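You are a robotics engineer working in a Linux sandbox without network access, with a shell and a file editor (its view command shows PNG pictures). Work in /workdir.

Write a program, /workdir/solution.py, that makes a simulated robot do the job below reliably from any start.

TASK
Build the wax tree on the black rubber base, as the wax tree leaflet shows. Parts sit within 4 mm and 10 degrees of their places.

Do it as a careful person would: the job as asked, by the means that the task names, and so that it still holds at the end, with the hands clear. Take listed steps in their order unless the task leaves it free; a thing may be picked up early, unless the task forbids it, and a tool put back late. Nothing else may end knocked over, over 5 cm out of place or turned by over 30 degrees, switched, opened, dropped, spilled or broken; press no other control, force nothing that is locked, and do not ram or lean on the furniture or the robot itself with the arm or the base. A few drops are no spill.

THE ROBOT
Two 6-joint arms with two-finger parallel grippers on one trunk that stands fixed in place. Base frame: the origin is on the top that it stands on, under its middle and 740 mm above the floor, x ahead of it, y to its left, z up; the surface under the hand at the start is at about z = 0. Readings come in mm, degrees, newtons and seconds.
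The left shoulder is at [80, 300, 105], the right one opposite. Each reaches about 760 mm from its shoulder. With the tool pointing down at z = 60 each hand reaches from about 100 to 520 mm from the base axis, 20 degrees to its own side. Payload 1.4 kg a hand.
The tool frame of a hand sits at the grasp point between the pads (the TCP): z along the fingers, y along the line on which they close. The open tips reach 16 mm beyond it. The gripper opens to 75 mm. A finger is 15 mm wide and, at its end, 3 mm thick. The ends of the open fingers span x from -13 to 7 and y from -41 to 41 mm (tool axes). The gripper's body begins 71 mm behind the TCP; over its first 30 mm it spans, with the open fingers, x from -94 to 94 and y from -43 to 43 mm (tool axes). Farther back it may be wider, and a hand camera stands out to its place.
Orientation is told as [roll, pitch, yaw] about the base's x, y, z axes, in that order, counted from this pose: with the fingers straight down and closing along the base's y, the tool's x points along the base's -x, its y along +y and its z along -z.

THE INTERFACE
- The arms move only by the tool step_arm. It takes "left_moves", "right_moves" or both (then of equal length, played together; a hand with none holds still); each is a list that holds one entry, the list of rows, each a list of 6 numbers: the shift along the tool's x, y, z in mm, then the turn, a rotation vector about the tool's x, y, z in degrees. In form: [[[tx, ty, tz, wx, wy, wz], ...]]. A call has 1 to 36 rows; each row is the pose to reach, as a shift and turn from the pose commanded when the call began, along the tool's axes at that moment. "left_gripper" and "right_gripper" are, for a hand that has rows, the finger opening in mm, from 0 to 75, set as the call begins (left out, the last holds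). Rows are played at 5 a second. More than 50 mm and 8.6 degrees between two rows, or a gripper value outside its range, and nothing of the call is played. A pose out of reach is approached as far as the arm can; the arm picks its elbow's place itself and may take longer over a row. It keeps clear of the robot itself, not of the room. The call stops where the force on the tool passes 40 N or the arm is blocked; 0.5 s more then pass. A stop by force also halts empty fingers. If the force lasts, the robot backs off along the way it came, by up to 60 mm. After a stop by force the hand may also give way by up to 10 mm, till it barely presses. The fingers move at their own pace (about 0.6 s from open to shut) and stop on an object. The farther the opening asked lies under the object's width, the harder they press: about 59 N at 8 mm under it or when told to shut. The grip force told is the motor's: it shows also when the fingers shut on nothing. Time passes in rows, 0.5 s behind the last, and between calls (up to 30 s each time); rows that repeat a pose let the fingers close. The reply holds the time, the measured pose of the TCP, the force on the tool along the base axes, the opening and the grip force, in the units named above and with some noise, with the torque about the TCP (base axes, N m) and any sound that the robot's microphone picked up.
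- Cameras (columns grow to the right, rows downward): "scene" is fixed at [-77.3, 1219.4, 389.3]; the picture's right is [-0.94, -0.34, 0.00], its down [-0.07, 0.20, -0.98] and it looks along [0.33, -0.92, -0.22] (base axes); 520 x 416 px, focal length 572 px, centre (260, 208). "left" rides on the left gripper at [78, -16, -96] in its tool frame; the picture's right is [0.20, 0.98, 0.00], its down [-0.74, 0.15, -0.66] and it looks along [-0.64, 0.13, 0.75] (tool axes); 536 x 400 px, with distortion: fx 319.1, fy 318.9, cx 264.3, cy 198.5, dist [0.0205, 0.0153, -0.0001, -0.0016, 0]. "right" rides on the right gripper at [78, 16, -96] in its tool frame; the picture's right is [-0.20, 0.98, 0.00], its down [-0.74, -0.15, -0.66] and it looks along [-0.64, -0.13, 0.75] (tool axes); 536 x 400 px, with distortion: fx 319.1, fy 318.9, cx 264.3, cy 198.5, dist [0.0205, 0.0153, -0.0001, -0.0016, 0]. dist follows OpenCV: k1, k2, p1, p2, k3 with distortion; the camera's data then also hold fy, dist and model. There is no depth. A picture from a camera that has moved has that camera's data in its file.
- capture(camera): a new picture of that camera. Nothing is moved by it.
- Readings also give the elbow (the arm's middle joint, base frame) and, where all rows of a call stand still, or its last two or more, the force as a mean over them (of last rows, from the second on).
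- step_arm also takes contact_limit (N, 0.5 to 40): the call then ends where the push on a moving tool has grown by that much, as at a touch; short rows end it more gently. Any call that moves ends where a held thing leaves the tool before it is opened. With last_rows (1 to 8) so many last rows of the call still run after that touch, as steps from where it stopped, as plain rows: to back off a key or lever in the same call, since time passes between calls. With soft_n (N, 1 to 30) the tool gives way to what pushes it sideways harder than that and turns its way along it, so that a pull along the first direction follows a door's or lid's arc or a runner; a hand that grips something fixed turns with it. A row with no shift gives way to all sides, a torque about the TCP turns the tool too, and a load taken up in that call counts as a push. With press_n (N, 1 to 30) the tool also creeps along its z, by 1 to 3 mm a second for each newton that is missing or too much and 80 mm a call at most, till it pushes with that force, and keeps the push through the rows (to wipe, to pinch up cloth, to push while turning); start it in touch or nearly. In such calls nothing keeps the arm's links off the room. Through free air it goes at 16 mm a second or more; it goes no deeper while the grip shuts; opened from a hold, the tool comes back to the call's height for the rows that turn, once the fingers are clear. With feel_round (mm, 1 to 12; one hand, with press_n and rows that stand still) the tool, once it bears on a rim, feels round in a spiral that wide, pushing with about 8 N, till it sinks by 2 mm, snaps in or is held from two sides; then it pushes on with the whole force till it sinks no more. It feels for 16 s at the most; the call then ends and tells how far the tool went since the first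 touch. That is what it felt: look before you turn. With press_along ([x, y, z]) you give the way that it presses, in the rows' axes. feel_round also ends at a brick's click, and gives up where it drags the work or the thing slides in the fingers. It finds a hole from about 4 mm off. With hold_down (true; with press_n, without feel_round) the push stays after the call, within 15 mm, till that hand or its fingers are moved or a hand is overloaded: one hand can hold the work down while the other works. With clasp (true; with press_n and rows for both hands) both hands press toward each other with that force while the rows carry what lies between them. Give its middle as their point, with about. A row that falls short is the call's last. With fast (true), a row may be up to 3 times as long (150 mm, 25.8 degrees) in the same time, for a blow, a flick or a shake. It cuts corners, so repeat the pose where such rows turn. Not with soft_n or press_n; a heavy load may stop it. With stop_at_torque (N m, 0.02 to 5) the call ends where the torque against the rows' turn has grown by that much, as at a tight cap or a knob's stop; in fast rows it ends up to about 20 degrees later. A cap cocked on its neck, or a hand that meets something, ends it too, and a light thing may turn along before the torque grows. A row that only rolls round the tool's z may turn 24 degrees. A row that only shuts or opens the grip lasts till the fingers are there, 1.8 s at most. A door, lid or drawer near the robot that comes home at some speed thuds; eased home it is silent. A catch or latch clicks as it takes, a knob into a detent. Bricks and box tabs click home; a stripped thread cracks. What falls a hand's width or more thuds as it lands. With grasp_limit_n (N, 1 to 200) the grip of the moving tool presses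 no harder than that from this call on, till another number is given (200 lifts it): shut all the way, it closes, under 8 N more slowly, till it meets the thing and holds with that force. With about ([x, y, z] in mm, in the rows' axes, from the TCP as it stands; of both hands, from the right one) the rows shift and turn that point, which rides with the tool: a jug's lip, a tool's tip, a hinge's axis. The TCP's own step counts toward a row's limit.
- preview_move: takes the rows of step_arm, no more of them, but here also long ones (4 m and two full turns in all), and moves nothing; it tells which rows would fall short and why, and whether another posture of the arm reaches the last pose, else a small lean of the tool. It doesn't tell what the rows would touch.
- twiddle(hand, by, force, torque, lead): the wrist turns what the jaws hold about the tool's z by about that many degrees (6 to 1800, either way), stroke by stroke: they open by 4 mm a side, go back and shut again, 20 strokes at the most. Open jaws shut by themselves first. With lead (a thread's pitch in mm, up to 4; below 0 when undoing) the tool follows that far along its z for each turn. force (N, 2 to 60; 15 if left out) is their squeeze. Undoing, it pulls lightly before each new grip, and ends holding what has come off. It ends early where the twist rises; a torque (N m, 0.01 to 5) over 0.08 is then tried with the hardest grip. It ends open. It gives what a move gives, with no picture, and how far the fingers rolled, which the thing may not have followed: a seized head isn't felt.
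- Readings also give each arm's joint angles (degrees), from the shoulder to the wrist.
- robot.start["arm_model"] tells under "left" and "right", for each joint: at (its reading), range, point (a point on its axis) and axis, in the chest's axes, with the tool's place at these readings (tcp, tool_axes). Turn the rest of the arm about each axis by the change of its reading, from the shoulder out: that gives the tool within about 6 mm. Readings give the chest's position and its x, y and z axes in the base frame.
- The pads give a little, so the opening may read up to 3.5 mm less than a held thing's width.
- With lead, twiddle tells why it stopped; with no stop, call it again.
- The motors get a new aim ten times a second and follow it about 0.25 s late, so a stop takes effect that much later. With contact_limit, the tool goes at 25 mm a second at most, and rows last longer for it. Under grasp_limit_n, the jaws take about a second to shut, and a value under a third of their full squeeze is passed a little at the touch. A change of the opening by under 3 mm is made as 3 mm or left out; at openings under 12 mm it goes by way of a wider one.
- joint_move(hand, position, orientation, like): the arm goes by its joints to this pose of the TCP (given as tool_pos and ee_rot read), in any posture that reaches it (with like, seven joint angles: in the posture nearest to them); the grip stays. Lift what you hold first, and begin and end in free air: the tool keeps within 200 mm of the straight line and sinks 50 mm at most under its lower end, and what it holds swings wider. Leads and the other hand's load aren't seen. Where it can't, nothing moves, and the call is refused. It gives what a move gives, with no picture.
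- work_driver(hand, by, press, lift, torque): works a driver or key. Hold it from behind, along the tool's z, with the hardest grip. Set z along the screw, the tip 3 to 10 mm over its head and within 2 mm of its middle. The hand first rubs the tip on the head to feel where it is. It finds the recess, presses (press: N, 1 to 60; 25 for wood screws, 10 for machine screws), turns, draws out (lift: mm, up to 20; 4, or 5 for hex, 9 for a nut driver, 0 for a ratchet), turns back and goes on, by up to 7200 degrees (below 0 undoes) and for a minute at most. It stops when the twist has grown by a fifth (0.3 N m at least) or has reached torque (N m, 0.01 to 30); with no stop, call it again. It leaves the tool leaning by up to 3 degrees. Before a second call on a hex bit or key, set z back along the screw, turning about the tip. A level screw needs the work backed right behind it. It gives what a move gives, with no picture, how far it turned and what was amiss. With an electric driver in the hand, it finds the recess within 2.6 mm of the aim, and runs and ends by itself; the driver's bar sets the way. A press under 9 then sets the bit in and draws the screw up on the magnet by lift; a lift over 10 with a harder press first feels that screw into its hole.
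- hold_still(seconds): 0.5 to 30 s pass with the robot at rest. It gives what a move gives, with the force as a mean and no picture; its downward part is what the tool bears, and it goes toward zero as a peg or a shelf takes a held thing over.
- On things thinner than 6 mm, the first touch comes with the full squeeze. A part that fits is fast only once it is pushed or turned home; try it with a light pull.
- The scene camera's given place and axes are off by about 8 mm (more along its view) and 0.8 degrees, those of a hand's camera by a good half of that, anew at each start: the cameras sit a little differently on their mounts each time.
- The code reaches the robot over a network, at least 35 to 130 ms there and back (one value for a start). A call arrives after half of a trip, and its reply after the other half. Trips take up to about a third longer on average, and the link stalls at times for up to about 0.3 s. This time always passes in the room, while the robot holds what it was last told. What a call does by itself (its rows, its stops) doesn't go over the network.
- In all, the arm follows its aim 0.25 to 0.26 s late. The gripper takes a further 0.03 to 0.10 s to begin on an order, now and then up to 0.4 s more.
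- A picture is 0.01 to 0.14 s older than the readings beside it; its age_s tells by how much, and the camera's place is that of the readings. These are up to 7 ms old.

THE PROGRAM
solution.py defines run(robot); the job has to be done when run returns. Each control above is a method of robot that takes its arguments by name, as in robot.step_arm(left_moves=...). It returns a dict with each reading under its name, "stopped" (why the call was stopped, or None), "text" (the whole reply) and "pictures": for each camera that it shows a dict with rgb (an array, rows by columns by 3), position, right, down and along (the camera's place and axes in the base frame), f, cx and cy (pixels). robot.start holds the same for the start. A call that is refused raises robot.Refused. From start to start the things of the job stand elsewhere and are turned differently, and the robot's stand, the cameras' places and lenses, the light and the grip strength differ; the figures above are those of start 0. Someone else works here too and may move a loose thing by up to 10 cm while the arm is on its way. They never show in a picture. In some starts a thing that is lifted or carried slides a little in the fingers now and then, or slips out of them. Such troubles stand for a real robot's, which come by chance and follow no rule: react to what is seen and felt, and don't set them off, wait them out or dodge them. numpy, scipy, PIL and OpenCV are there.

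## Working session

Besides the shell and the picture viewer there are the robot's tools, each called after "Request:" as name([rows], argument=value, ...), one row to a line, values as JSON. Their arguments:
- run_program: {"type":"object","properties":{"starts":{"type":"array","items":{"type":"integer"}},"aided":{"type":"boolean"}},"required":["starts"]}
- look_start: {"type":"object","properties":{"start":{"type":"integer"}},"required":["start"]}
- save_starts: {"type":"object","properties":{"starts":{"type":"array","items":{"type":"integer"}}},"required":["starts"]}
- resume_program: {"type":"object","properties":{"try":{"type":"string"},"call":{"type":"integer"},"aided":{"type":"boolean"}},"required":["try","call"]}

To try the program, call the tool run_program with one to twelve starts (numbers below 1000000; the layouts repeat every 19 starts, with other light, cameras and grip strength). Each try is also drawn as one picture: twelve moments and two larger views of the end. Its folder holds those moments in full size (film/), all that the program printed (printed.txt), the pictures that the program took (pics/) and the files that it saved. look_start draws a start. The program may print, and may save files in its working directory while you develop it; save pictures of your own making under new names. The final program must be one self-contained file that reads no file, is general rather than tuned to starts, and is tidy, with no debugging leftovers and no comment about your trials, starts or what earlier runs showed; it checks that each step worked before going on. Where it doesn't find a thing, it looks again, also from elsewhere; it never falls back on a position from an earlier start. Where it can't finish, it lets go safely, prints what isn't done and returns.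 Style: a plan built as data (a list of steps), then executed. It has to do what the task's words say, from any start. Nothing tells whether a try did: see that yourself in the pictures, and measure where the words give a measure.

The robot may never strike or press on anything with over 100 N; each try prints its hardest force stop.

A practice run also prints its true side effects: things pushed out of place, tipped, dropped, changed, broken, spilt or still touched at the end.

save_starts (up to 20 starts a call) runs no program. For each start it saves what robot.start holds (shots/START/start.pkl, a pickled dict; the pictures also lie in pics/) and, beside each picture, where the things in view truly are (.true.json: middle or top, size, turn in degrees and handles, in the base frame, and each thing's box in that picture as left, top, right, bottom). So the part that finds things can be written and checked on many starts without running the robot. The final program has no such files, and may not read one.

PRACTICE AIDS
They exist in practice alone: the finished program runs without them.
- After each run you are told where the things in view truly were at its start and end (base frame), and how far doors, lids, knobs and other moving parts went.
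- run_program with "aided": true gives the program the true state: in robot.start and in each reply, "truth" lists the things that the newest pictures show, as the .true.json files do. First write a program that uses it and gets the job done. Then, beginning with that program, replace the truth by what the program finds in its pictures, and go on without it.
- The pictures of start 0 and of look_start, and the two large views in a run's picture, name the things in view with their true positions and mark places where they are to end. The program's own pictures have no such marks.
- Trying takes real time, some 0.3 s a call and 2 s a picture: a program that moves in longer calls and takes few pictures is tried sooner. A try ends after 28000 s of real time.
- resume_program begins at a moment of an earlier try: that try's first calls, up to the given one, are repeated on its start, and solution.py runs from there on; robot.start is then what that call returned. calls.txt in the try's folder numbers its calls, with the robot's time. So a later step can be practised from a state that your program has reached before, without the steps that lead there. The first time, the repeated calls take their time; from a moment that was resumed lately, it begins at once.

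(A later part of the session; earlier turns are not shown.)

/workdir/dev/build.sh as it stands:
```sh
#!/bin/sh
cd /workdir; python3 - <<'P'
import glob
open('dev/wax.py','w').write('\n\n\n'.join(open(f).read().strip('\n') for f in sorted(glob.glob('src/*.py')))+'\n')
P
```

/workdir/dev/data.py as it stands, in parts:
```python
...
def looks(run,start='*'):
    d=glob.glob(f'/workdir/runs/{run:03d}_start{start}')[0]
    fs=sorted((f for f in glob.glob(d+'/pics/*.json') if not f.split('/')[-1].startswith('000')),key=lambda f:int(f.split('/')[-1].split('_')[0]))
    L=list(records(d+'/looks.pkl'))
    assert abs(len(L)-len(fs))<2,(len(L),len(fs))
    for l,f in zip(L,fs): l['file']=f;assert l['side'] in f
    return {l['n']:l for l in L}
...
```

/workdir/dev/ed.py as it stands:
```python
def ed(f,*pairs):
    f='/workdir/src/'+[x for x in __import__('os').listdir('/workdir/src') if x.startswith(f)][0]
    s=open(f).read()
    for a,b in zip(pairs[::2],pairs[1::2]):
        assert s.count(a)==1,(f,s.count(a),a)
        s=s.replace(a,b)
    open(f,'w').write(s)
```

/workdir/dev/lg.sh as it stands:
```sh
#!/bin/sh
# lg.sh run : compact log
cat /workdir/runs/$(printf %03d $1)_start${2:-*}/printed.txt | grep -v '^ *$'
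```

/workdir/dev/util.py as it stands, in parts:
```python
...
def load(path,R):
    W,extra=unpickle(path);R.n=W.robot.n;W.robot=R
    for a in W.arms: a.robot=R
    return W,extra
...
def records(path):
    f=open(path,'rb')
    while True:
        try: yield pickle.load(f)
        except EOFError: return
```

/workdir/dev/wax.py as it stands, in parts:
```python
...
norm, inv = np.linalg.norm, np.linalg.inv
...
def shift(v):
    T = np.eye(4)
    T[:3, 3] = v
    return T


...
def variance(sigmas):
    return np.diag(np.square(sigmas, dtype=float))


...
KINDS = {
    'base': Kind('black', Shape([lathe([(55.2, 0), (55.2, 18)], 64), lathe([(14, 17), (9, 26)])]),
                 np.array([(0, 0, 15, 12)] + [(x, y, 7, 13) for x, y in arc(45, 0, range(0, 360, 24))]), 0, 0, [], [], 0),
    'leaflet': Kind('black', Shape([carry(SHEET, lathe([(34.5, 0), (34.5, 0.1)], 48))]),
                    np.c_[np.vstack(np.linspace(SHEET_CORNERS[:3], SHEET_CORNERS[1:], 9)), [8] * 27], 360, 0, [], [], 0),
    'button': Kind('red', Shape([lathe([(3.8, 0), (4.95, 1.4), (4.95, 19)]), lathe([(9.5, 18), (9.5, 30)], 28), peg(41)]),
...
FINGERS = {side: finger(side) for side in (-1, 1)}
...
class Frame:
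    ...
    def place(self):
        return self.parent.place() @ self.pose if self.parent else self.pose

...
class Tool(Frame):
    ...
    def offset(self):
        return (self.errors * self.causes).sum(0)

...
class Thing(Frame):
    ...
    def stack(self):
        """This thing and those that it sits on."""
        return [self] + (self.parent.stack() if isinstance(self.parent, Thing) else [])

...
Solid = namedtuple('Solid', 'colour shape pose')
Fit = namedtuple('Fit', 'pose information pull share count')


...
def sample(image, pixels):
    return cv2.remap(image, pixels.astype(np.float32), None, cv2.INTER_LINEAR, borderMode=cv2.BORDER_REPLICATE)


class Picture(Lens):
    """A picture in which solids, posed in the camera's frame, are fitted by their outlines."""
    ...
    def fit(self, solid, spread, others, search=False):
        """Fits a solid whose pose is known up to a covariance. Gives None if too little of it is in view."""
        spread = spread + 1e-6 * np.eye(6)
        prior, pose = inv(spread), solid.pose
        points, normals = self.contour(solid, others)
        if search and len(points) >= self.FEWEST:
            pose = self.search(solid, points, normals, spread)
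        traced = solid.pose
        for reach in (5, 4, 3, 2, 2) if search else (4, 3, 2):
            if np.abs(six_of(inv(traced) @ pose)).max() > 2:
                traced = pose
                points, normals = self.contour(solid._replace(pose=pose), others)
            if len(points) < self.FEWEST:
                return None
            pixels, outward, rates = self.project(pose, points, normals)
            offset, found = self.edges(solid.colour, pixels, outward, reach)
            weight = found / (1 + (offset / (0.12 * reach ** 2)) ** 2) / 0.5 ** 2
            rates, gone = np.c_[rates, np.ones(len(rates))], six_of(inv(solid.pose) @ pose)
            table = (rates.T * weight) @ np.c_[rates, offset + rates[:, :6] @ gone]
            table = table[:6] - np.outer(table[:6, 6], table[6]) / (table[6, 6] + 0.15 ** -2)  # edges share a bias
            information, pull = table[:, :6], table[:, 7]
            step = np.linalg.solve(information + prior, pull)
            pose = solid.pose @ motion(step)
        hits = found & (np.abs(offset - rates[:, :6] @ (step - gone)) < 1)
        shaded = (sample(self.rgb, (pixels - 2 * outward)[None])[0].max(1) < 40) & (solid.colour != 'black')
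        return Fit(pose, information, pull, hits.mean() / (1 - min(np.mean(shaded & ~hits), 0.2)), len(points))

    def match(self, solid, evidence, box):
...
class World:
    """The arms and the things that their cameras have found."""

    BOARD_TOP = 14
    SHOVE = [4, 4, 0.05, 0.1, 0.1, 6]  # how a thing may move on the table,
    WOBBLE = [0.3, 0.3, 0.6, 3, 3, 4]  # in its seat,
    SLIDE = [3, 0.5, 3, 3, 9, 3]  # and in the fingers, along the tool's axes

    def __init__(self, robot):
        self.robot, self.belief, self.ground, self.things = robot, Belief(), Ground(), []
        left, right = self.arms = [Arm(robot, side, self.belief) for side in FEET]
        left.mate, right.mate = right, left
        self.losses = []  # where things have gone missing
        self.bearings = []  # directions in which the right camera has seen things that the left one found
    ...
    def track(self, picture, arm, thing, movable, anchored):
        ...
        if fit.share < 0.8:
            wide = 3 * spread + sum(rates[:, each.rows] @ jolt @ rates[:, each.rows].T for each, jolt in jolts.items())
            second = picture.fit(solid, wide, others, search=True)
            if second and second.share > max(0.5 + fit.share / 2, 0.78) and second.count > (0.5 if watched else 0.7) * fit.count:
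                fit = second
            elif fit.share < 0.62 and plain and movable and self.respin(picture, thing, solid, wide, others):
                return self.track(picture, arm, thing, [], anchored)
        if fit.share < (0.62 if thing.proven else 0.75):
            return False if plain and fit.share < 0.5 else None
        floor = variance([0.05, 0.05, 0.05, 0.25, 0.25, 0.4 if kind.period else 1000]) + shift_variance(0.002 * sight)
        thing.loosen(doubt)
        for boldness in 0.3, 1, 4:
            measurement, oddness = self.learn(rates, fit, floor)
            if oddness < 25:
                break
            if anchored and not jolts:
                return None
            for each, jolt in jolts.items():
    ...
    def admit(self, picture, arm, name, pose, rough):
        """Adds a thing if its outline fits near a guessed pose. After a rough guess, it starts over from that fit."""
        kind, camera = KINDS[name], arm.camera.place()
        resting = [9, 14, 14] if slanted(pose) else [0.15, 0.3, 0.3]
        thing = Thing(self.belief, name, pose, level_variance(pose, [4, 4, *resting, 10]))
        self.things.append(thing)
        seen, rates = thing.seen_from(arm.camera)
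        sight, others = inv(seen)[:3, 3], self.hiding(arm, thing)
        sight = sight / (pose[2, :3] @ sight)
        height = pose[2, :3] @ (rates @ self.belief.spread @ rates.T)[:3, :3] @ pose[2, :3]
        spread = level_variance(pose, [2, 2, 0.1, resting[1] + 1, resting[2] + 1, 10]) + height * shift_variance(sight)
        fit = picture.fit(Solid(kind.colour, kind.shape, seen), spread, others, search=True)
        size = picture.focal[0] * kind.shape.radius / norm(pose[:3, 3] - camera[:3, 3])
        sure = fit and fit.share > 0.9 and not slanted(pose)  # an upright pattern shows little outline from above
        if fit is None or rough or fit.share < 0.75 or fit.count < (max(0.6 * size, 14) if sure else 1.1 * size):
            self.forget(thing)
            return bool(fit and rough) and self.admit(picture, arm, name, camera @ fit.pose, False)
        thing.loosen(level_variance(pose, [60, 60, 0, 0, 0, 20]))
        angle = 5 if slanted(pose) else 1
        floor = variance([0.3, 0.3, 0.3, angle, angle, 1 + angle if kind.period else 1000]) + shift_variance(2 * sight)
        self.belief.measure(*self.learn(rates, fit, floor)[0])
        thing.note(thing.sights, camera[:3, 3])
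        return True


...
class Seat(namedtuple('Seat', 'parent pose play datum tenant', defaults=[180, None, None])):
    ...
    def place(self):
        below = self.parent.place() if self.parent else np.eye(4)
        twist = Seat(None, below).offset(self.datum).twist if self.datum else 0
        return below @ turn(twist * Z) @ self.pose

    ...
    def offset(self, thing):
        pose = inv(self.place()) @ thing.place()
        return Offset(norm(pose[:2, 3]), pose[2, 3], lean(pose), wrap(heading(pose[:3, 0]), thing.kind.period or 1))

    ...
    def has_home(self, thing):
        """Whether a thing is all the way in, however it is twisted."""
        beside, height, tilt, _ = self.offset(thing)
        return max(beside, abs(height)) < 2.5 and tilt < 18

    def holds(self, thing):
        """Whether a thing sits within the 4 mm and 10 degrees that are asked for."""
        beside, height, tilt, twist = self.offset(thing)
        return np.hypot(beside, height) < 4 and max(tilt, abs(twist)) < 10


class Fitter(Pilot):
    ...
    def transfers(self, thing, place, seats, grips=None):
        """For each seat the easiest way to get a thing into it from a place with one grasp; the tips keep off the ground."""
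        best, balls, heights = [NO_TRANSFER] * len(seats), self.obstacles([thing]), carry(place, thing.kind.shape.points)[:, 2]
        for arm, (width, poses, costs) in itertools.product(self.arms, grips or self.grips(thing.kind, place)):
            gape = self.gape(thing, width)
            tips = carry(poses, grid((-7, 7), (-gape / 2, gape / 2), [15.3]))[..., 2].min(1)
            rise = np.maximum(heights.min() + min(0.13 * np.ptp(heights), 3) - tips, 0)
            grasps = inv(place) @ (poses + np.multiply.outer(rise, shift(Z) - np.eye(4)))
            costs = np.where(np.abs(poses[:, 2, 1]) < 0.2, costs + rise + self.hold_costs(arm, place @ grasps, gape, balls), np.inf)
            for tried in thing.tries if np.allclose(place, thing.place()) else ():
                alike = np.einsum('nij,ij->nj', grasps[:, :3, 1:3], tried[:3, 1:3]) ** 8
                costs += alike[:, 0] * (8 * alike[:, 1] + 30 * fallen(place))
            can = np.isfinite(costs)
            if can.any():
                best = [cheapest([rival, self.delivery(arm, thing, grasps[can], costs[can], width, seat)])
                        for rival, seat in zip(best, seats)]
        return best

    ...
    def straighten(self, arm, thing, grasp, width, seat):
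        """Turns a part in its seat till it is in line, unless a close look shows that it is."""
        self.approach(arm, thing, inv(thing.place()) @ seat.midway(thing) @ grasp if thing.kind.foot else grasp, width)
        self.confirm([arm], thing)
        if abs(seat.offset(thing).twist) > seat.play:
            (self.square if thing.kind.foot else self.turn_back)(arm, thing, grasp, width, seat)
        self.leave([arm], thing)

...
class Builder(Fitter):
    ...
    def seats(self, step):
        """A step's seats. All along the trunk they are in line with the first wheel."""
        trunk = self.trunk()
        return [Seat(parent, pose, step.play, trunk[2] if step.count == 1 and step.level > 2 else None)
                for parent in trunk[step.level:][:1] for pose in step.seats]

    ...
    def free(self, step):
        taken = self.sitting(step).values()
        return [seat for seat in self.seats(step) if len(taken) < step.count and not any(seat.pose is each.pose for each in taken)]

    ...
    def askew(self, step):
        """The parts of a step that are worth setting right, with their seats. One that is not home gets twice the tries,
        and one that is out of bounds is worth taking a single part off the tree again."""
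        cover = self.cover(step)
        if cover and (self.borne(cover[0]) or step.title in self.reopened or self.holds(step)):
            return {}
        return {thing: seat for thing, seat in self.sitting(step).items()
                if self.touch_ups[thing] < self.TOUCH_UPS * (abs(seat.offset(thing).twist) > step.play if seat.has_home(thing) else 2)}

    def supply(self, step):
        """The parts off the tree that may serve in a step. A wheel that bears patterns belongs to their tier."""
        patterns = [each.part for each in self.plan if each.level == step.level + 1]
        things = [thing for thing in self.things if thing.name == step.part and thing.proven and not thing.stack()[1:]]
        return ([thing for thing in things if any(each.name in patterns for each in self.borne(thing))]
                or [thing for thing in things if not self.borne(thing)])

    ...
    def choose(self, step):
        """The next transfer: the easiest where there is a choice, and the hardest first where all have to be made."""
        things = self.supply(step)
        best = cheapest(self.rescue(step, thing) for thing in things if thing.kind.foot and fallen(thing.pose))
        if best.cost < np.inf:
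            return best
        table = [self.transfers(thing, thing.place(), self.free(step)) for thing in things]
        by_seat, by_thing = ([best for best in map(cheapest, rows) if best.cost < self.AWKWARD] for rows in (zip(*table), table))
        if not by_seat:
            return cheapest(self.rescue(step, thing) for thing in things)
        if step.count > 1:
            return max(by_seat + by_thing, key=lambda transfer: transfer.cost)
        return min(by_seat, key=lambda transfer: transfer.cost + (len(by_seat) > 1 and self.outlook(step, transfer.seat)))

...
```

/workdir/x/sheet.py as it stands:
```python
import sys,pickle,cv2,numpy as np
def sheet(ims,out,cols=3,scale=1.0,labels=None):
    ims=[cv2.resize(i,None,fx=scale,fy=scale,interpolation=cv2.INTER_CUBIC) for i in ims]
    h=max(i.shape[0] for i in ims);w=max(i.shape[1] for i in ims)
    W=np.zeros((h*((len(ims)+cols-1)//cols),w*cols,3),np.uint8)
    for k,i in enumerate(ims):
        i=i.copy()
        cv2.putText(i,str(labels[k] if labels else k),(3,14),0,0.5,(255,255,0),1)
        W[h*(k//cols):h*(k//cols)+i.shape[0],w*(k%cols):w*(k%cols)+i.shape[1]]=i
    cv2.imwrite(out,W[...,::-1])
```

View /workdir/v/a.png

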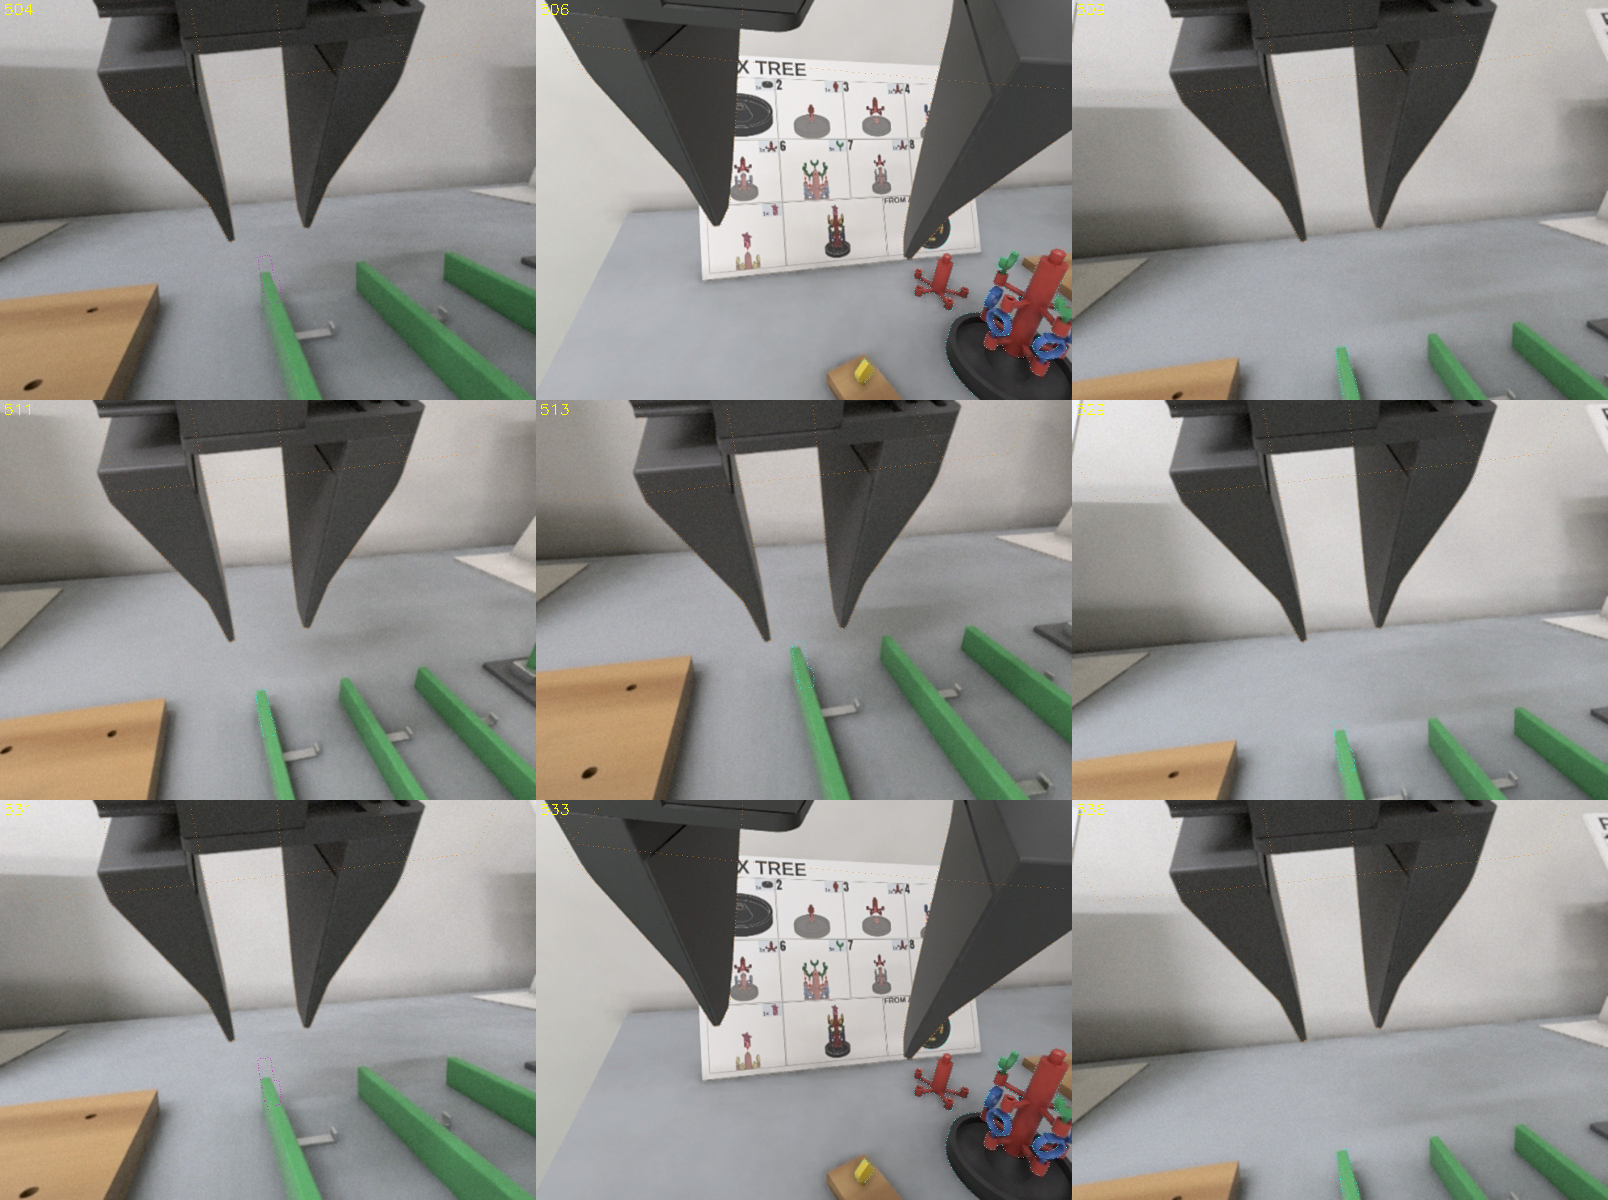

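```bash
cd /workdir/dev; cat > e48.py <<'E'
from ed import ed
ed('e_',
"Fit = namedtuple('Fit', 'pose information pull share count')\n",
'''Fit = namedtuple('Fit', 'pose information pull share count merged')
Fit.__doc__ = """Of a count of outline points, a share lies on edges; another share has merged into something else that is green."""
''',
"""        return Fit(pose, information, pull, hits.mean() / (1 - min(np.mean(shaded & ~hits), 0.2)), len(points))
""",
"""        green = (sample(self.masks['green'], np.stack([pixels - outward, pixels + 3 * outward])) > 0.5).all(0) & (solid.colour == 'green')
        return Fit(pose, information, pull, hits.mean() / (1 - min(np.mean(shaded & ~hits), 0.2)), len(points), np.mean(green & ~hits))
""")
ed('g_',
"""            return False if plain and fit.share < 0.5 else None
""",
"""            return False if plain and fit.share + fit.merged < 0.5 else None
        if fit.merged > self.LONE and not thing.parent and (thing.misses or not thing.checked):
            return None
""",
"        if fit is None or rough or fit.share < 0.75 or fit.count < (max(0.6 * size, 14) if sure else 1.1 * size):\n",
"""        fewest = max(0.6 * size, 14) if sure else 1.1 * size
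        if fit is None or rough or fit.share < 0.75 or fit.count < fewest or fit.merged > self.LONE:
""",
"    BOARD_TOP = 14\n",
"    BOARD_TOP = 14\n    LONE = 0.03  # where more of its outline has merged, a crescent may be just the end of a green bar\n")
ed('i_',
"""    def holds(self, thing):
""",
'''    def skews(self, thing):
        """Whether a thing is twisted by more than the play, of which it has less if it leans as well."""
        _, _, tilt, twist = self.offset(thing)
        return abs(twist) > self.play - min(tilt / 7, 1.1) ** 2

    def holds(self, thing):
''',
"        if abs(seat.offset(thing).twist) > seat.play:\n","        if seat.skews(thing):\n",
"if np.allclose(place, thing.place()) else ():","if norm((place - thing.place())[:3, 3]) < 3 else ():")
ed('j_',
'''with their seats. One that is not home gets twice the tries,
        and one that is out of bounds is worth taking a single part off the tree again."""''',
'''with their seats. One that is out of bounds gets twice the tries,
        and is worth taking a single part off the tree again."""''',
"(abs(seat.offset(thing).twist) > step.play if seat.has_home(thing) else 2)}",
"(seat.skews(thing) if seat.has_home(thing) and seat.holds(thing) else 2)}",
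'''and the hardest first where all have to be made."""
        things = self.supply(step)
''',
'''and the hardest first where all have to be made.
        If there seem to be too many patterns, those count that were seen the most."""
        things = sorted(self.supply(step), key=lambda thing: -len(thing.sights))[:len(self.free(step)) if step.count > 1 else None]
''')
E
python3 e48.py; cd ..; sh dev/build.sh; cd dev; cat > t12.py <<'E'
# refit the crescents in recorded looks: t12.py run:start n...
from util import *
import glob,json
r,s=sys.argv[1].split(':');d=f'/workdir/runs/{int(r):03d}_start{s}'
caps=[int(l.split()[0]) for l in open(d+'/calls.txt') if 'capture' in l]
files=dict(zip(caps,sorted(glob.glob(d+'/pics/*.png'),key=lambda f:int(f.split('/')[-1].split('_')[0]))[3:]))
lo,hi=map(int,sys.argv[2:4])
for l in records(d+'/looks.pkl'):
    if not lo<=l['n']<=hi: continue
    p=files[l['n']];j=json.load(open(p[:-4]+'.json'));j['rgb']=cv2.imread(p)[...,::-1];pic=Picture(j)
    sol=[Solid(KINDS[n].colour,KINDS[n].shape,P) for n,P,v,m in l['things']]
    hands=[Solid('black',sh,T@shift(sd*o/2*Y)) for T,o in l['tools'] for sd,sh in FINGERS.items()]
    o=[]
    for i,(n,P,v,m) in enumerate(l['things']):
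        if n!='crescent' or P[2,3]<20: continue
        f=pic.fit(sol[i],variance([.3,.3,.3,1,1,1]),hands+sol[:i]+sol[i+1:])
        if f and f.count>13: o.append(f"{(l['cam']@P)[:3,3].round()} {v} {f.share:.2f}/{f.count}/m{f.merged:.2f}")
    if o: print(l['n'],l['side'][0],' | '.join(o))
E
export OMP_NUM_THREADS=1; python3 t12.py 47:81 701 735 | cut -c1-230; python3 t12.py 47:93 0 580 | grep -o -E '^[0-9]+ . |\[ ?4[0-9][0-9]\. +-3[0-9]+\.[^|]*' | tr '\n' ' ' | sed -E 's/([0-9]+ [lr] +)+([0-9]+ [lr] )/\n\2/g'
```

```text
701 l [353. -16.  87.] False 0.29/38/m0.55 | [344. -50. 100.] True 0.68/25/m0.28 | [295. -19.  87.] False 0.24/38/m0.71 | [323.   4.  87.] True 0.84/49/m0.16 | [307. -53.  87.] True 0.60/25/m0.32
703 r [353. -16.  87.] True 1.00/44/m0.00 | [344. -50. 100.] True 1.00/49/m0.00 | [295. -19.  87.] True 0.93/76/m0.00 | [323.   4.  87.] True 0.95/80/m0.00 | [307. -53.  87.] True 1.00/106/m0.00
704 l [353. -16.  87.] False 0.32/38/m0.55 | [344. -50. 100.] None 0.56/25/m0.28 | [295. -19.  87.] False 0.24/38/m0.71 | [323.   4.  87.] True 0.84/49/m0.16 | [307. -53.  87.] None 0.60/25/m0.32
706 r [353. -16.  87.] True 1.00/37/m0.00 | [344. -51.  90.] True 1.00/33/m0.00 | [295. -19.  87.] True 0.99/75/m0.00 | [323.   4.  87.] True 0.99/80/m0.00 | [307. -53.  87.] True 0.99/115/m0.00
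707 l [353. -16.  87.] False 0.32/34/m0.62 | [344. -51.  90.] None 0.36/14/m0.64 | [295. -19.  87.] False 0.24/38/m0.71 | [323.   4.  87.] True 0.84/49/m0.16 | [307. -53.  87.] None 0.60/25/m0.32
710 r [344. -51.  87.] True 0.97/65/m0.00 | [294. -19.  87.] True 0.99/75/m0.00 | [323.   4.  87.] True 0.99/79/m0.00 | [307. -53.  87.] True 1.00/113/m0.00
711 l [353. -16.  87.] None 0.25/28/m0.61 | [344. -51.  87.] None 0.48/21/m0.43 | [295. -19.  87.] False 0.23/37/m0.70 | [323.   4.  87.] True 0.86/51/m0.12 | [307. -53.  86.] None 0.64/24/m0.29
713 r [353. -16.  87.] True 0.91/36/m0.00 | [344. -51.  87.] True 0.95/59/m0.00 | [295. -19.  87.] True 1.00/36/m0.00 | [323.   4.  87.] True 1.00/67/m0.00 | [307. -53.  87.] True 0.97/30/m0.00
714 l [353. -16.  87.] None 0.27/27/m0.59 | [344. -51.  87.] None 0.63/34/m0.35 | [295. -19.  87.] False 0.25/37/m0.68 | [323.   4.  87.] True 0.86/51/m0.12 | [307. -53.  87.] None 0.57/23/m0.30
717 r [353. -16.  87.] True 0.94/18/m0.00 | [344. -51.  87.] True 1.00/37/m0.00 | [295. -19.  87.] True 0.98/43/m0.00 | [323.   4.  87.] True 0.98/48/m0.00 | [307. -53.  87.] True 0.98/50/m0.00
720 l [353. -16.  87.] True 0.97/80/m0.00 | [344. -51.  87.] True 0.95/37/m0.00 | [295. -19.  87.] True 1.00/72/m0.00 | [323.   4.  87.] True 0.96/52/m0.00 | [307. -53.  86.] True 1.00/56/m0.00
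722 l [353. -16.  87.] True 1.00/91/m0.00 | [344. -51.  87.] True 0.97/38/m0.00 | [295. -19.  87.] True 0.99/83/m0.00 | [323.   4.  87.] True 1.00/87/m0.00 | [307. -53.  86.] True 0.69/59/m0.29
724 l [353. -16.  87.] True 0.98/96/m0.00 | [344. -51.  87.] True 1.00/30/m0.00 | [295. -19.  86.] False 0.36/86/m0.62 | [323.   4.  87.] True 0.89/91/m0.10 | [307. -53.  86.] None 0.75/14/m0.36
727 l [353. -16.  87.] True 1.00/79/m0.00 | [344. -51.  87.] True 1.00/38/m0.00 | [295. -19.  86.] True 0.96/85/m0.00 | [323.   4.  87.] True 0.99/78/m0.00 | [307. -53.  86.] True 1.00/53/m0.00
731 l [353. -16.  87.] True 0.99/79/m0.00 | [344. -51.  87.] True 0.89/37/m0.00 | [295. -19.  86.] True 1.00/85/m0.00 | [323.   4.  87.] True 0.97/38/m0.00 | [307. -53.  86.] True 1.00/57/m0.00
733 l [353. -16.  87.] True 0.98/91/m0.00 | [344. -51.  87.] True 0.97/40/m0.00 | [295. -19.  86.] True 1.00/76/m0.00 | [323.   4.  87.] True 1.00/89/m0.00 | [307. -53.  86.] True 0.68/59/m0.31
735 l [353. -16.  87.] True 0.97/98/m0.00 | [344. -51.  87.] True 0.97/32/m0.00 | [295. -19.  86.] False 0.40/89/m0.60 | [323.   4.  87.] True 0.91/85/m0.08 | [308. -53.  86.] None 0.57/15/m0.40

43 r  [ 445. -359.    5.] None 0.89/62/m0.08  45 r  [ 444. -359.    5.] True 0.75/65/m0.08  
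119 l  [ 443. -359.    5.] None 0.08/37/m0.35  121 l  [ 443. -359.    5.] None 0.08/37/m0.32  
124 l  [ 443. -359.    5.] None 0.09/23/m0.22  
127 l  [ 443. -359.    5.] None 0.04/24/m0.17  
130 l  [ 443. -359.    5.] None 0.07/29/m0.17  
133 l  [ 443. -359.    5.] None 0.04/26/m0.15  
136 l  [ 443. -359.    5.] None 0.04/26/m0.19  
140 l  [ 443. -359.    5.] None 0.04/26/m0.19  
143 l  [ 443. -359.    5.] None 0.11/36/m0.31  
153 r  [ 443. -359.    5.] None 0.00/16/m0.00  155 r  [ 443. -359.    5.] None 0.00/15/m0.00  
204 l  [ 443. -359.    5.] None 0.04/23/m0.35  207 l  [ 443. -359.    5.] None 0.04/23/m0.35  210 l  [ 443. -359.    5.] None 0.04/23/m0.35  213 l  [ 443. -359.    5.] None 0.04/23/m0.35  216 l  [ 443. -359.    5.] None 0.04/23/m0.35  220 l  [ 443. -359.    5.] None 0.04/23/m0.35  223 l  [ 443. -359.    5.] None 0.04/23/m0.35  
230 r  [ 443. -359.    5.] None 0.00/23/m0.00  232 r  [ 443. -359.    5.] None 0.00/31/m0.00  234 r  [ 443. -359.    5.] None 0.00/34/m0.00  236 r  [ 443. -359.    5.] None 0.00/34/m0.00  
327 r  [ 443. -359.    5.] None 0.09/34/m0.38  329 r  [ 443. -359.    5.] None 0.09/34/m0.38  330 l  [ 443. -359.    5.] None 0.04/25/m0.40  332 r  [ 443. -359.    5.] None 0.12/34/m0.35  333 l  [ 443. -359.    5.] None 0.04/25/m0.40  335 r  [ 443. -359.    5.] None 0.08/39/m0.28  336 l  [ 443. -359.    5.] None 0.04/25/m0.40  338 r  [ 443. -359.    5.] None 0.13/38/m0.34  339 l  [ 443. -359.    5.] None 0.04/25/m0.40  341 r  [ 443. -359.    5.] None 0.11/38/m0.32  342 l  [ 443. -359.    5.] None 0.04/25/m0.40  344 r  [ 443. -359.    5.] None 0.08/37/m0.35  345 l  [ 443. -359.    5.] None 0.04/25/m0.40  347 r  [ 443. -359.    5.] None 0.03/39/m0.31  348 l  [ 443. -359.    5.] None 0.04/25/m0.40  351 r  [ 443. -359.    5.] None 0.03/31/m0.35  352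 l  [ 443. -359.    5.] None 0.04/25/m0.40  354 r  [ 443. -359.    5.] None 0.09/33/m0.36  355 l  [ 443. -359.    5.] None 0.04/25/m0.40  370 l  [ 443. -359.    5.] None 0.00/35/m0.37  373 l  [ 443. -359.    5.] None 0.00/35/m0.34  376 l  [ 443. -359.    5.] None 0.00/35/m0.43  379 l  [ 442. -359.    5.] None 0.00/33/m0.42  382 l  [ 442. -359.    5.] None 0.00/35/m0.43  385 l  [ 442. -359.    5.] None 0.00/33/m0.48  388 l  [ 442. -359.    5.] None 0.00/34/m0.44  391 l  [ 442. -359.    5.] None 0.00/33/m0.45  394 l  [ 442. -359.    5.] None 0.00/34/m0.44  397 l  [ 442. -359.    5.] None 0.00/33/m0.45  400 l  [ 442. -359.    5.] None 0.07/40/m0.42  403 l  [ 442. -359.    5.] None 0.05/39/m0.49  407 l  [ 442. -359.    5.] None 0.05/41/m0.44  411 l  [ 442. -359.    5.] None 0.07/41/m0.46  414 l  [ 442. -359.    5.] None 0.03/32/m0.38  
437 l  [ 442. -359.    5.] None 0.16/31/m0.77  
440 l  [ 442. -359.    5.] None 0.16/31/m0.77  
443 l  [ 442. -359.    5.] None 0.16/31/m0.77  
446 l  [ 442. -359.    5.] None 0.16/31/m0.77  
449 l  [ 442. -359.    5.] None 0.16/31/m0.77  
452 l  [ 442. -359.    5.] None 0.16/31/m0.77  
456 l  [ 442. -359.    5.] None 0.16/31/m0.77  
459 l  [ 442. -359.    5.] None 0.16/31/m0.81  
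502 r  [ 434. -358.    5.] True 0.83/96/m0.11 504 r  [ 434. -358.    5.] False 0.22/85/m0.18 
509 r  [ 433. -357.    5.] True 0.78/51/m0.00 511 r  [ 434. -357.    5.] True 0.74/66/m0.12 513 r  [ 434. -357.    5.] None 0.37/76/m0.20 
518 r  [ 435. -357.    5.] True 0.96/52/m0.00  [ 406. -356.    5.] None 0.71/35/m0.11  520 r  [ 435. -357.    5.] None 0.53/59/m0.34 522 r  [ 435. -357.    5.] None 0.50/66/m0.41 
527 r  [ 435. -357.    5.] True 0.67/64/m0.17  529 r  [ 435. -357.    5.] None 0.47/78/m0.21 531 r  [ 435. -357.    5.] False 0.22/83/m0.22 
536 r  [ 435. -357.    5.] True 0.72/47/m0.04 538 r  [ 435. -357.    5.] None 0.62/64/m0.27 540 r  [ 435. -357.    5.] False 0.40/65/m0.32 
545 r  [ 441. -357.    5.] True 0.87/75/m0.13  547 r  [ 441. -357.    5.] None 0.36/76/m0.21 549 r  [ 441. -357.    5.] False 0.19/88/m0.24 
554 r  [ 441. -357.    5.] None 0.37/60/m0.12 556 r  [ 438. -357.    5.] True 0.80/51/m0.10 558 r  [ 438. -357.    5.] True 0.61/71/m0.25 560 r  [ 438. -357.    5.] False 0.24/68/m0.43 
565 r  [ 438. -357.    5.] True 0.74/68/m0.18  567 r  [ 438. -357.    5.] False 0.32/78/m0.18 
571 r  [ 438. -357.    5.] False 0.34/71/m0.21 573 r  [ 440. -358.    5.] True 0.93/57/m0.07  [ 408. -359.    5.] None 0.85/46/m0.15  575 r  [ 432. -359.    4.] True 0.91/70/m0.00 577 r  [ 432. -359.    4.] False 0.20/115/m0.29 579 l  
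```

```bash
cd /workdir; ls; ls runs | tail -20; cat solution.py | head -60; cat dev/resume.py; cat dev/fresh.py
```

```text
dev
final_candidate_1.py
pics
runs
shots
solution.py
src
src_020
src_021
src_025
src_030
src_041
src_044
start0
v
x
045_start83
045_start84
045_start85
045_start86
045_start87
045_start88
045_start89
046_start82
047_start72
047_start81
047_start82
047_start85
047_start90
047_start91
047_start92
047_start93
047_start94
047_start95
047_start96
047_start97
import sys; sys.path.insert(0,'/workdir/dev')
from util import *
import traceback
def go(W,first,last=8):
    for count in range(first,last+1):
        if not W.do(W.plan[:count]): break
    W.persist(W.withdraw,4)
    print('Not done',[s.title for s in W.plan if not W.holds(s)])
def run(robot):
    R=Rec(robot);instrument(R)
    try:
        if robot.start['time_s']>0: exec(open('/workdir/dev/resume.py').read(),dict(globals(),R=R))
        else: exec(open('/workdir/dev/fresh.py').read(),dict(globals(),R=R))
    except Exception: traceback.print_exc(file=sys.stdout)
    print('\n'*60+' '*3000)
W,_=load('/workdir/runs/041_start66/ck_397.pkl',R); go(W,3,4)
wax.run(R)
```

```bash
cd /workdir; sh dev/build.sh; wc dev/wax.py; ls runs/047_start81 | head -50; cat dev/sum.sh; echo "W,_=load('/workdir/runs/047_start81/ck_717.pkl',R); go(W,5)" > dev/resume.py
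```

```text
  2092  13573 109529 dev/wax.py
calls.txt
ck_1007.pkl
ck_1052.pkl
ck_107.pkl
ck_1095.pkl
ck_154.pkl
ck_202.pkl
ck_256.pkl
ck_297.pkl
ck_330.pkl
ck_368.pkl
ck_408.pkl
ck_447.pkl
ck_486.pkl
ck_526.pkl
ck_549.pkl
ck_573.pkl
ck_58.pkl
ck_593.pkl
ck_678.pkl
ck_717.pkl
ck_729.pkl
ck_740.pkl
ck_761.pkl
ck_785.pkl
ck_834.pkl
ck_883.pkl
ck_922.pkl
ck_959.pkl
film
film.png
looks.pkl
moves.pkl
o_0002_l_.jpg
o_0004_r_.jpg
o_0006_l_.jpg
o_0008_l_.jpg
o_0010_l_.jpg
o_0012_l_.jpg
o_0015_r_.jpg
o_0017_r_.jpg
o_0019_r_.jpg
o_0021_r_.jpg
o_0023_r_.jpg
o_0025_r_.jpg
o_0027_r_.jpg
o_0029_l_.jpg
o_0031_r_.jpg
o_0033_r_.jpg
o_0035_l_.jpg
#!/bin/sh
# sum.sh run [starts]: troubles only
r=$1; shift
for d in ${@:-$(ls -d /workdir/runs/$(printf %03d $r)_* | sed 's/.*start//' | sort -n)}; do echo "== $d  picks $(/workdir/dev/lg.sh $r $d | grep -c ^PICK)"
/workdir/dev/lg.sh $r $d | awk '/^[0-9]+ t/{n=$1} /^PICK/{p=$2" "$3" "substr($4,1,18)} /^Trying|^STRAIGHT|^RESPIN|^Traceback|Error|^wax.Trouble|!!|^Not done|^The /{print n" ["p"] "$0}' | cut -c1-170 | awk '{k=$0; sub(/^[^\]]*\]/,"",k); if(k==last){c++}else{if(c)print "   x"c+1; c=0; print}; last=k} END{if(c)print "   x"c+1}'; /workdir/dev/lg.sh $r $d | grep ^TREE | tail -1 | cut -c1-400; done
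```

```bash
cd /workdir; cat dev/util.py; cat dev/e48.py
```

```text
import sys,pickle,time,re
sys.path.insert(0,'/workdir/x');sys.path.insert(0,'/workdir/dev')
import wax
from wax import *
from sheet import sheet
np.set_printoptions(precision=2,suppress=True,linewidth=200)
def overlay(W,arm,pic,sc=2,gamma=.8):
    im=cv2.resize((255*(pic.rgb.clip(0,255)/255)**gamma).astype(np.uint8),None,fx=sc,fy=sc,interpolation=cv2.INTER_CUBIC)
    hands,things=W.solids(arm)
    for t,s in list(things.items())+[(None,h) for h in hands]:
        P,N=pic.contour(s,W.hiding(arm,t) if t else [])
        c=(255,128,0) if t is None else (255,0,255) if t.misses else (0,255,255) if t.proven else (255,255,255)
        for u in((pic.pixels(carry(s.pose,P))+.5)*sc).astype(int): im[u[1],u[0]]=c;im[u[1],u[0]-1]=c
    return im[::-1,::-1].copy()
def desc(t):
    T=t.place();return f"{t.name}({T[0,3]:.1f},{T[1,3]:.1f},{T[2,3]:.1f} y{heading(T[:3,0]):.0f} l{lean(T):.1f} e{len(t.sights)} m{len(t.misses)})"
class Rec:
    """robot proxy that counts calls and logs replies"""
    def __init__(s,robot):
        s._r=robot;s.start=robot.start;s.Refused=robot.Refused;s.n=0;s.last=robot.start;s.log=[];s.t0=time.time();s.truth=None;s.where={}
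    def __getattr__(s,name):
        if name.startswith('_'): raise AttributeError(name)
        def f(**k):
            s.n+=1;r=getattr(s._r,name)(**k)
            if name!='capture': s.last=r
            else: s.truth=r.get('truth')
            ex={a:b for a,b in r.items() if not a.startswith(('left','right','chest','truth','pictures','text','time_s')) and b}
            if ex: print('   !!',s.n,name,ex)
            tx=[l for l in r['text'].splitlines() if not l.startswith(('left_','right_','chest','time_s','truth'))]
            key=re.sub(r'[-0-9.]','',str(tx)[:150])
            if tx and name=='step_arm' and (key not in s.where or 'short' in key): print('   !!',s.n,str(tx)[:400]);s.where[key]=1
            for t in r.get('truth') or []:
                if 'base' in t['name'] or 'board' in t['name']:
                    p=np.array(t['centre']);q=s.where.get(t['name'],p)
                    if norm(p-q)>1.9: print('   !! moved',s.n,t['name'],q,p)
                    s.where[t['name']]=p
            return r
        return f
    def __getstate__(s): return {'n':s.n}
def snap(W,arm,tag):
    cv2.imwrite(f'o_{W.robot.n:04d}_{arm.side[0]}_{tag}.jpg',overlay(W,arm,W.lastpic)[...,::-1],[1,92])
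_cap=World.capture
def cap(s,arm):
    World.lastpic=_cap(s,arm);return World.lastpic
World.capture=cap
def save(W,extra=None):
    pickle.dump((W,extra),open(f'ck_{W.robot.n}.pkl','wb'));print('CHECKPOINT',W.robot.n)
class _Any(tuple):
    def __new__(c,*a): return tuple.__new__(c,a)
class _U(pickle.Unpickler):
    def find_class(s,m,n): return _Any if n=='Step' else super().find_class(m,n)
def unpickle(path):
    W,extra=_U(open(path,'rb')).load();W.plan=wax.PLAN;W.__dict__.setdefault('touch_ups',Counter());W.__dict__.setdefault('dead_ends',Counter());W.__dict__.setdefault('reopened',set());[(a.__dict__.setdefault('trail',[]),a.__dict__.setdefault('strays',np.zeros(6))) for a in W.arms];W.arms[0].mate,W.arms[1].mate=W.arms[::-1];return W,extra
def load(path,R):
    W,extra=unpickle(path);R.n=W.robot.n;W.robot=R
    for a in W.arms: a.robot=R
    return W,extra
def tree(W):
    o=[]
    for st in PLAN:
        sit=sorted(W.sitting(st).items(),key=lambda p:heading(p[1].pose[:3,3]))
        if sit: o.append(st.part[:2]+' '+' '.join((lambda f:f"{f.twist:+.0f}/{f.tilt:.0f}"+(f"(b{f.beside:.1f} h{f.height:.1f})" if max(f.beside,abs(f.height))>1.5 else ''))(seat.offset(t))+'?'*len(t.misses) for t,seat in sit))
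    print('TREE',' | '.join(o))
def instrument(R,every=True):
    ol=World.look;oln=World.learn;ot=World.track;notes=[]
    def learn(s,rates,fit,floor):
        o=oln(s,rates,fit,floor);notes.append(f'{fit.share:.2f}/{fit.count}/{o[1]:.0f}');return o
    def track(s,p,arm,t,*a):
        M,H=t.seen_from(arm.camera);sg=np.sqrt(np.linalg.eigvalsh((H@s.belief.spread@H.T)[:2,:2])[-1])
        n=len(notes);r=ot(s,p,arm,t,*a)
        if len(notes)>n and t.kind.foot and sg>5: notes[-1]+=f'~{sg:.0f}'
        if len(notes)>n: notes[-1]=t.name[:2]+('*' if t.parent and not isinstance(t.parent,Thing) else '')+notes[-1]
        elif r is False: notes.append(t.name[:2]+'MISS')
        return r
    def look(s,arm,explore=False,steady=()):
        notes.clear();before=list(s.things);seen=ol(s,arm,explore,steady)
        o=f"{R.n} t{R.last['time_s']} look {arm.side[0]} "+' '.join(notes)
        new=[desc(t) for t in s.things if t not in before];lost=[desc(t) for t in before if t not in s.things]
        if new:o+=f' NEW {new}'
        if lost:o+=f' LOST {lost}'
        print(o)
        f=getattr(World,'focus',None)
        if f and f[0] in s.things:
            t,seat=f;M,H=t.seen_from(seat.parent);print('      in seat',six_of(inv(seat.place())@t.place()),'sd',np.sqrt(np.diag(H@s.belief.spread@H.T))[:3],'on',six_of(seat.parent.place()) if seat.parent else '')
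        if every: snap(s,arm,'')
        back=inv(arm.camera.place())
        pickle.dump(dict(n=R.n,truth=R.truth,side=arm.side,cam=arm.camera.place(),tools=[(back@a.tool.place(),a.opening) for a in s.arms],things=[(t.name,back@t.place(),seen.get(t),len(t.misses)) for t in s.things]),open('looks.pkl','ab'))
        return seen
    World.look=look;World.learn=learn;World.track=track
    on=Arm.nudge;og=Arm.glide;ogr=Arm.grip;op=Arm.play;om=Arm.mend;osk=Arm.sink;opr=Arm.press;oput=Fitter.put
    def nudge(a,c):
        q=a.joints;tag[0]='nudge';on(a,c);print('      nudge',c,'got',a.joints-q)
    def glide(a,g,*b,**k):
        tag[0]='glide'
        try: og(a,g,*b,**k)
        finally: print('      glide',a.side,g.round(),'err',a.joints-g,a.tool.place()[:3,3].round(),'F',a.force)
    def mend(a,g,r):
        print('      error',r@(g-a.joints));return om(a,g,r)
    def grip(a,*b,**k):
        tag[0]='grip';ogr(a,*b,**k);print('      grip',b,a.opening,R.last[a.side+'_gripper_force'])
    def sink(a,p,d):
        q=a.joints;tag[0]='sink';osk(a,p,d);print(f'      SINK {d:.1f}',a.joints-q,'F',a.force)
    def press(a,g,p,f):
        q=a.joints;tag[0]='press';opr(a,g,p,f);print('      PRESS',f,g-q,'got',a.joints-q,'F',R.log[-2]['F'])
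    def play(a,rows,*b,**k):
        e=dict(n=R.n,side=a.side,tag=tag[0],q0=a.joints,aim0=a.aim,rows=np.vstack(rows),held=a.held and a.held.name)
        op(a,rows,*b,**k);e.update(q1=a.joints,F=a.force);R.log.append(e);pickle.dump(e,open('moves.pkl','ab'))
    def put(s,arm,seat,*b):
        World.focus=(arm.held,seat)
        try: return oput(s,arm,seat,*b)
        finally: World.focus=None
    opick=Fitter.approach;oadv=Builder.advance
    def pick(s,arm,t,g,w,*a):
        print('PICK',R.n,arm.side,desc(t),'width',w,'tilt %.0f'%((180-lean(g))*-np.sign(g[2,0])));opick(s,arm,t,g,w,*a)
    def advance(s,step):
        save(s);tree(s)
        return oadv(s,step)
    ost=Fitter.straighten
    def straighten(s,arm,t,g,w,seat):
        print('STRAIGHTEN',R.n,t.name,np.array(seat.offset(t)))
        World.focus=(t,seat)
        try: ost(s,arm,t,g,w,seat)
        finally: World.focus=None;print('STRAIGHTENED',R.n,t.name,np.array(seat.offset(t)))
    Fitter.straighten=straighten
    ors=World.respin
    def respin(s,p,t,*a):
        q=t.pose;r=ors(s,p,t,*a)
        if r: print('RESPIN',R.n,t.name,six_of(inv(q)@t.pose)[3:])
        return r
    World.respin=respin
    opk=Fitter.pick
    def pk(s,arm,t,g,w): opk(s,arm,t,g,w);print('in hand',six_of(t.pose@g))
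    Fitter.pick=pk
    och=Builder.choose
    def choose(s,*a):
        t=time.time();r=och(s,*a);print('choose cost %.0f'%r.cost,'relay' if r.seat and not r.seat.parent else '','%.1f s'%(time.time()-t));return r
    Builder.choose=choose
    Fitter.approach=pick;Builder.advance=advance
    tag=[''];Arm.nudge=nudge;Arm.glide=glide;Arm.grip=grip;Arm.play=play;Arm.mend=mend;Arm.sink=sink;Arm.press=press;Fitter.put=put
def records(path):
    f=open(path,'rb')
    while True:
        try: yield pickle.load(f)
        except EOFError: return

from ed import ed
ed('e_',
"Fit = namedtuple('Fit', 'pose information pull share count')\n",
'''Fit = namedtuple('Fit', 'pose information pull share count merged')
Fit.__doc__ = """Of a count of outline points, a share lies on edges; another share has merged into something else that is green."""
''',
"""        return Fit(pose, information, pull, hits.mean() / (1 - min(np.mean(shaded & ~hits), 0.2)), len(points))
""",
"""        green = (sample(self.masks['green'], np.stack([pixels - outward, pixels + 3 * outward])) > 0.5).all(0) & (solid.colour == 'green')
        return Fit(pose, information, pull, hits.mean() / (1 - min(np.mean(shaded & ~hits), 0.2)), len(points), np.mean(green & ~hits))
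""")
ed('g_',
"""            return False if plain and fit.share < 0.5 else None
""",
"""            return False if plain and fit.share + fit.merged < 0.5 else None
        if fit.merged > self.LONE and not thing.parent and (thing.misses or not thing.checked):
            return None
""",
"        if fit is None or rough or fit.share < 0.75 or fit.count < (max(0.6 * size, 14) if sure else 1.1 * size):\n",
"""        fewest = max(0.6 * size, 14) if sure else 1.1 * size
        if fit is None or rough or fit.share < 0.75 or fit.count < fewest or fit.merged > self.LONE:
""",
"    BOARD_TOP = 14\n",
"    BOARD_TOP = 14\n    LONE = 0.03  # where more of its outline has merged, a crescent may be just the end of a green bar\n")
ed('i_',
"""    def holds(self, thing):
""",
'''    def skews(self, thing):
        """Whether a thing is twisted by more than the play, of which it has less if it leans as well."""
        _, _, tilt, twist = self.offset(thing)
        return abs(twist) > self.play - min(tilt / 7, 1.1) ** 2

    def holds(self, thing):
''',
"        if abs(seat.offset(thing).twist) > seat.play:\n","        if seat.skews(thing):\n",
"if np.allclose(place, thing.place()) else ():","if norm((place - thing.place())[:3, 3]) < 3 else ():")
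ed('j_',
'''with their seats. One that is not home gets twice the tries,
        and one that is out of bounds is worth taking a single part off the tree again."""''',
'''with their seats. One that is out of bounds gets twice the tries,
        and is worth taking a single part off the tree again."""''',
"(abs(seat.offset(thing).twist) > step.play if seat.has_home(thing) else 2)}",
"(seat.skews(thing) if seat.has_home(thing) and seat.holds(thing) else 2)}",
'''and the hardest first where all have to be made."""
        things = self.supply(step)
''',
'''and the hardest first where all have to be made.
        If there seem to be too many patterns, those count that were seen the most."""
        things = sorted(self.supply(step), key=lambda thing: -len(thing.sights))[:len(self.free(step)) if step.count > 1 else None]
''')
```

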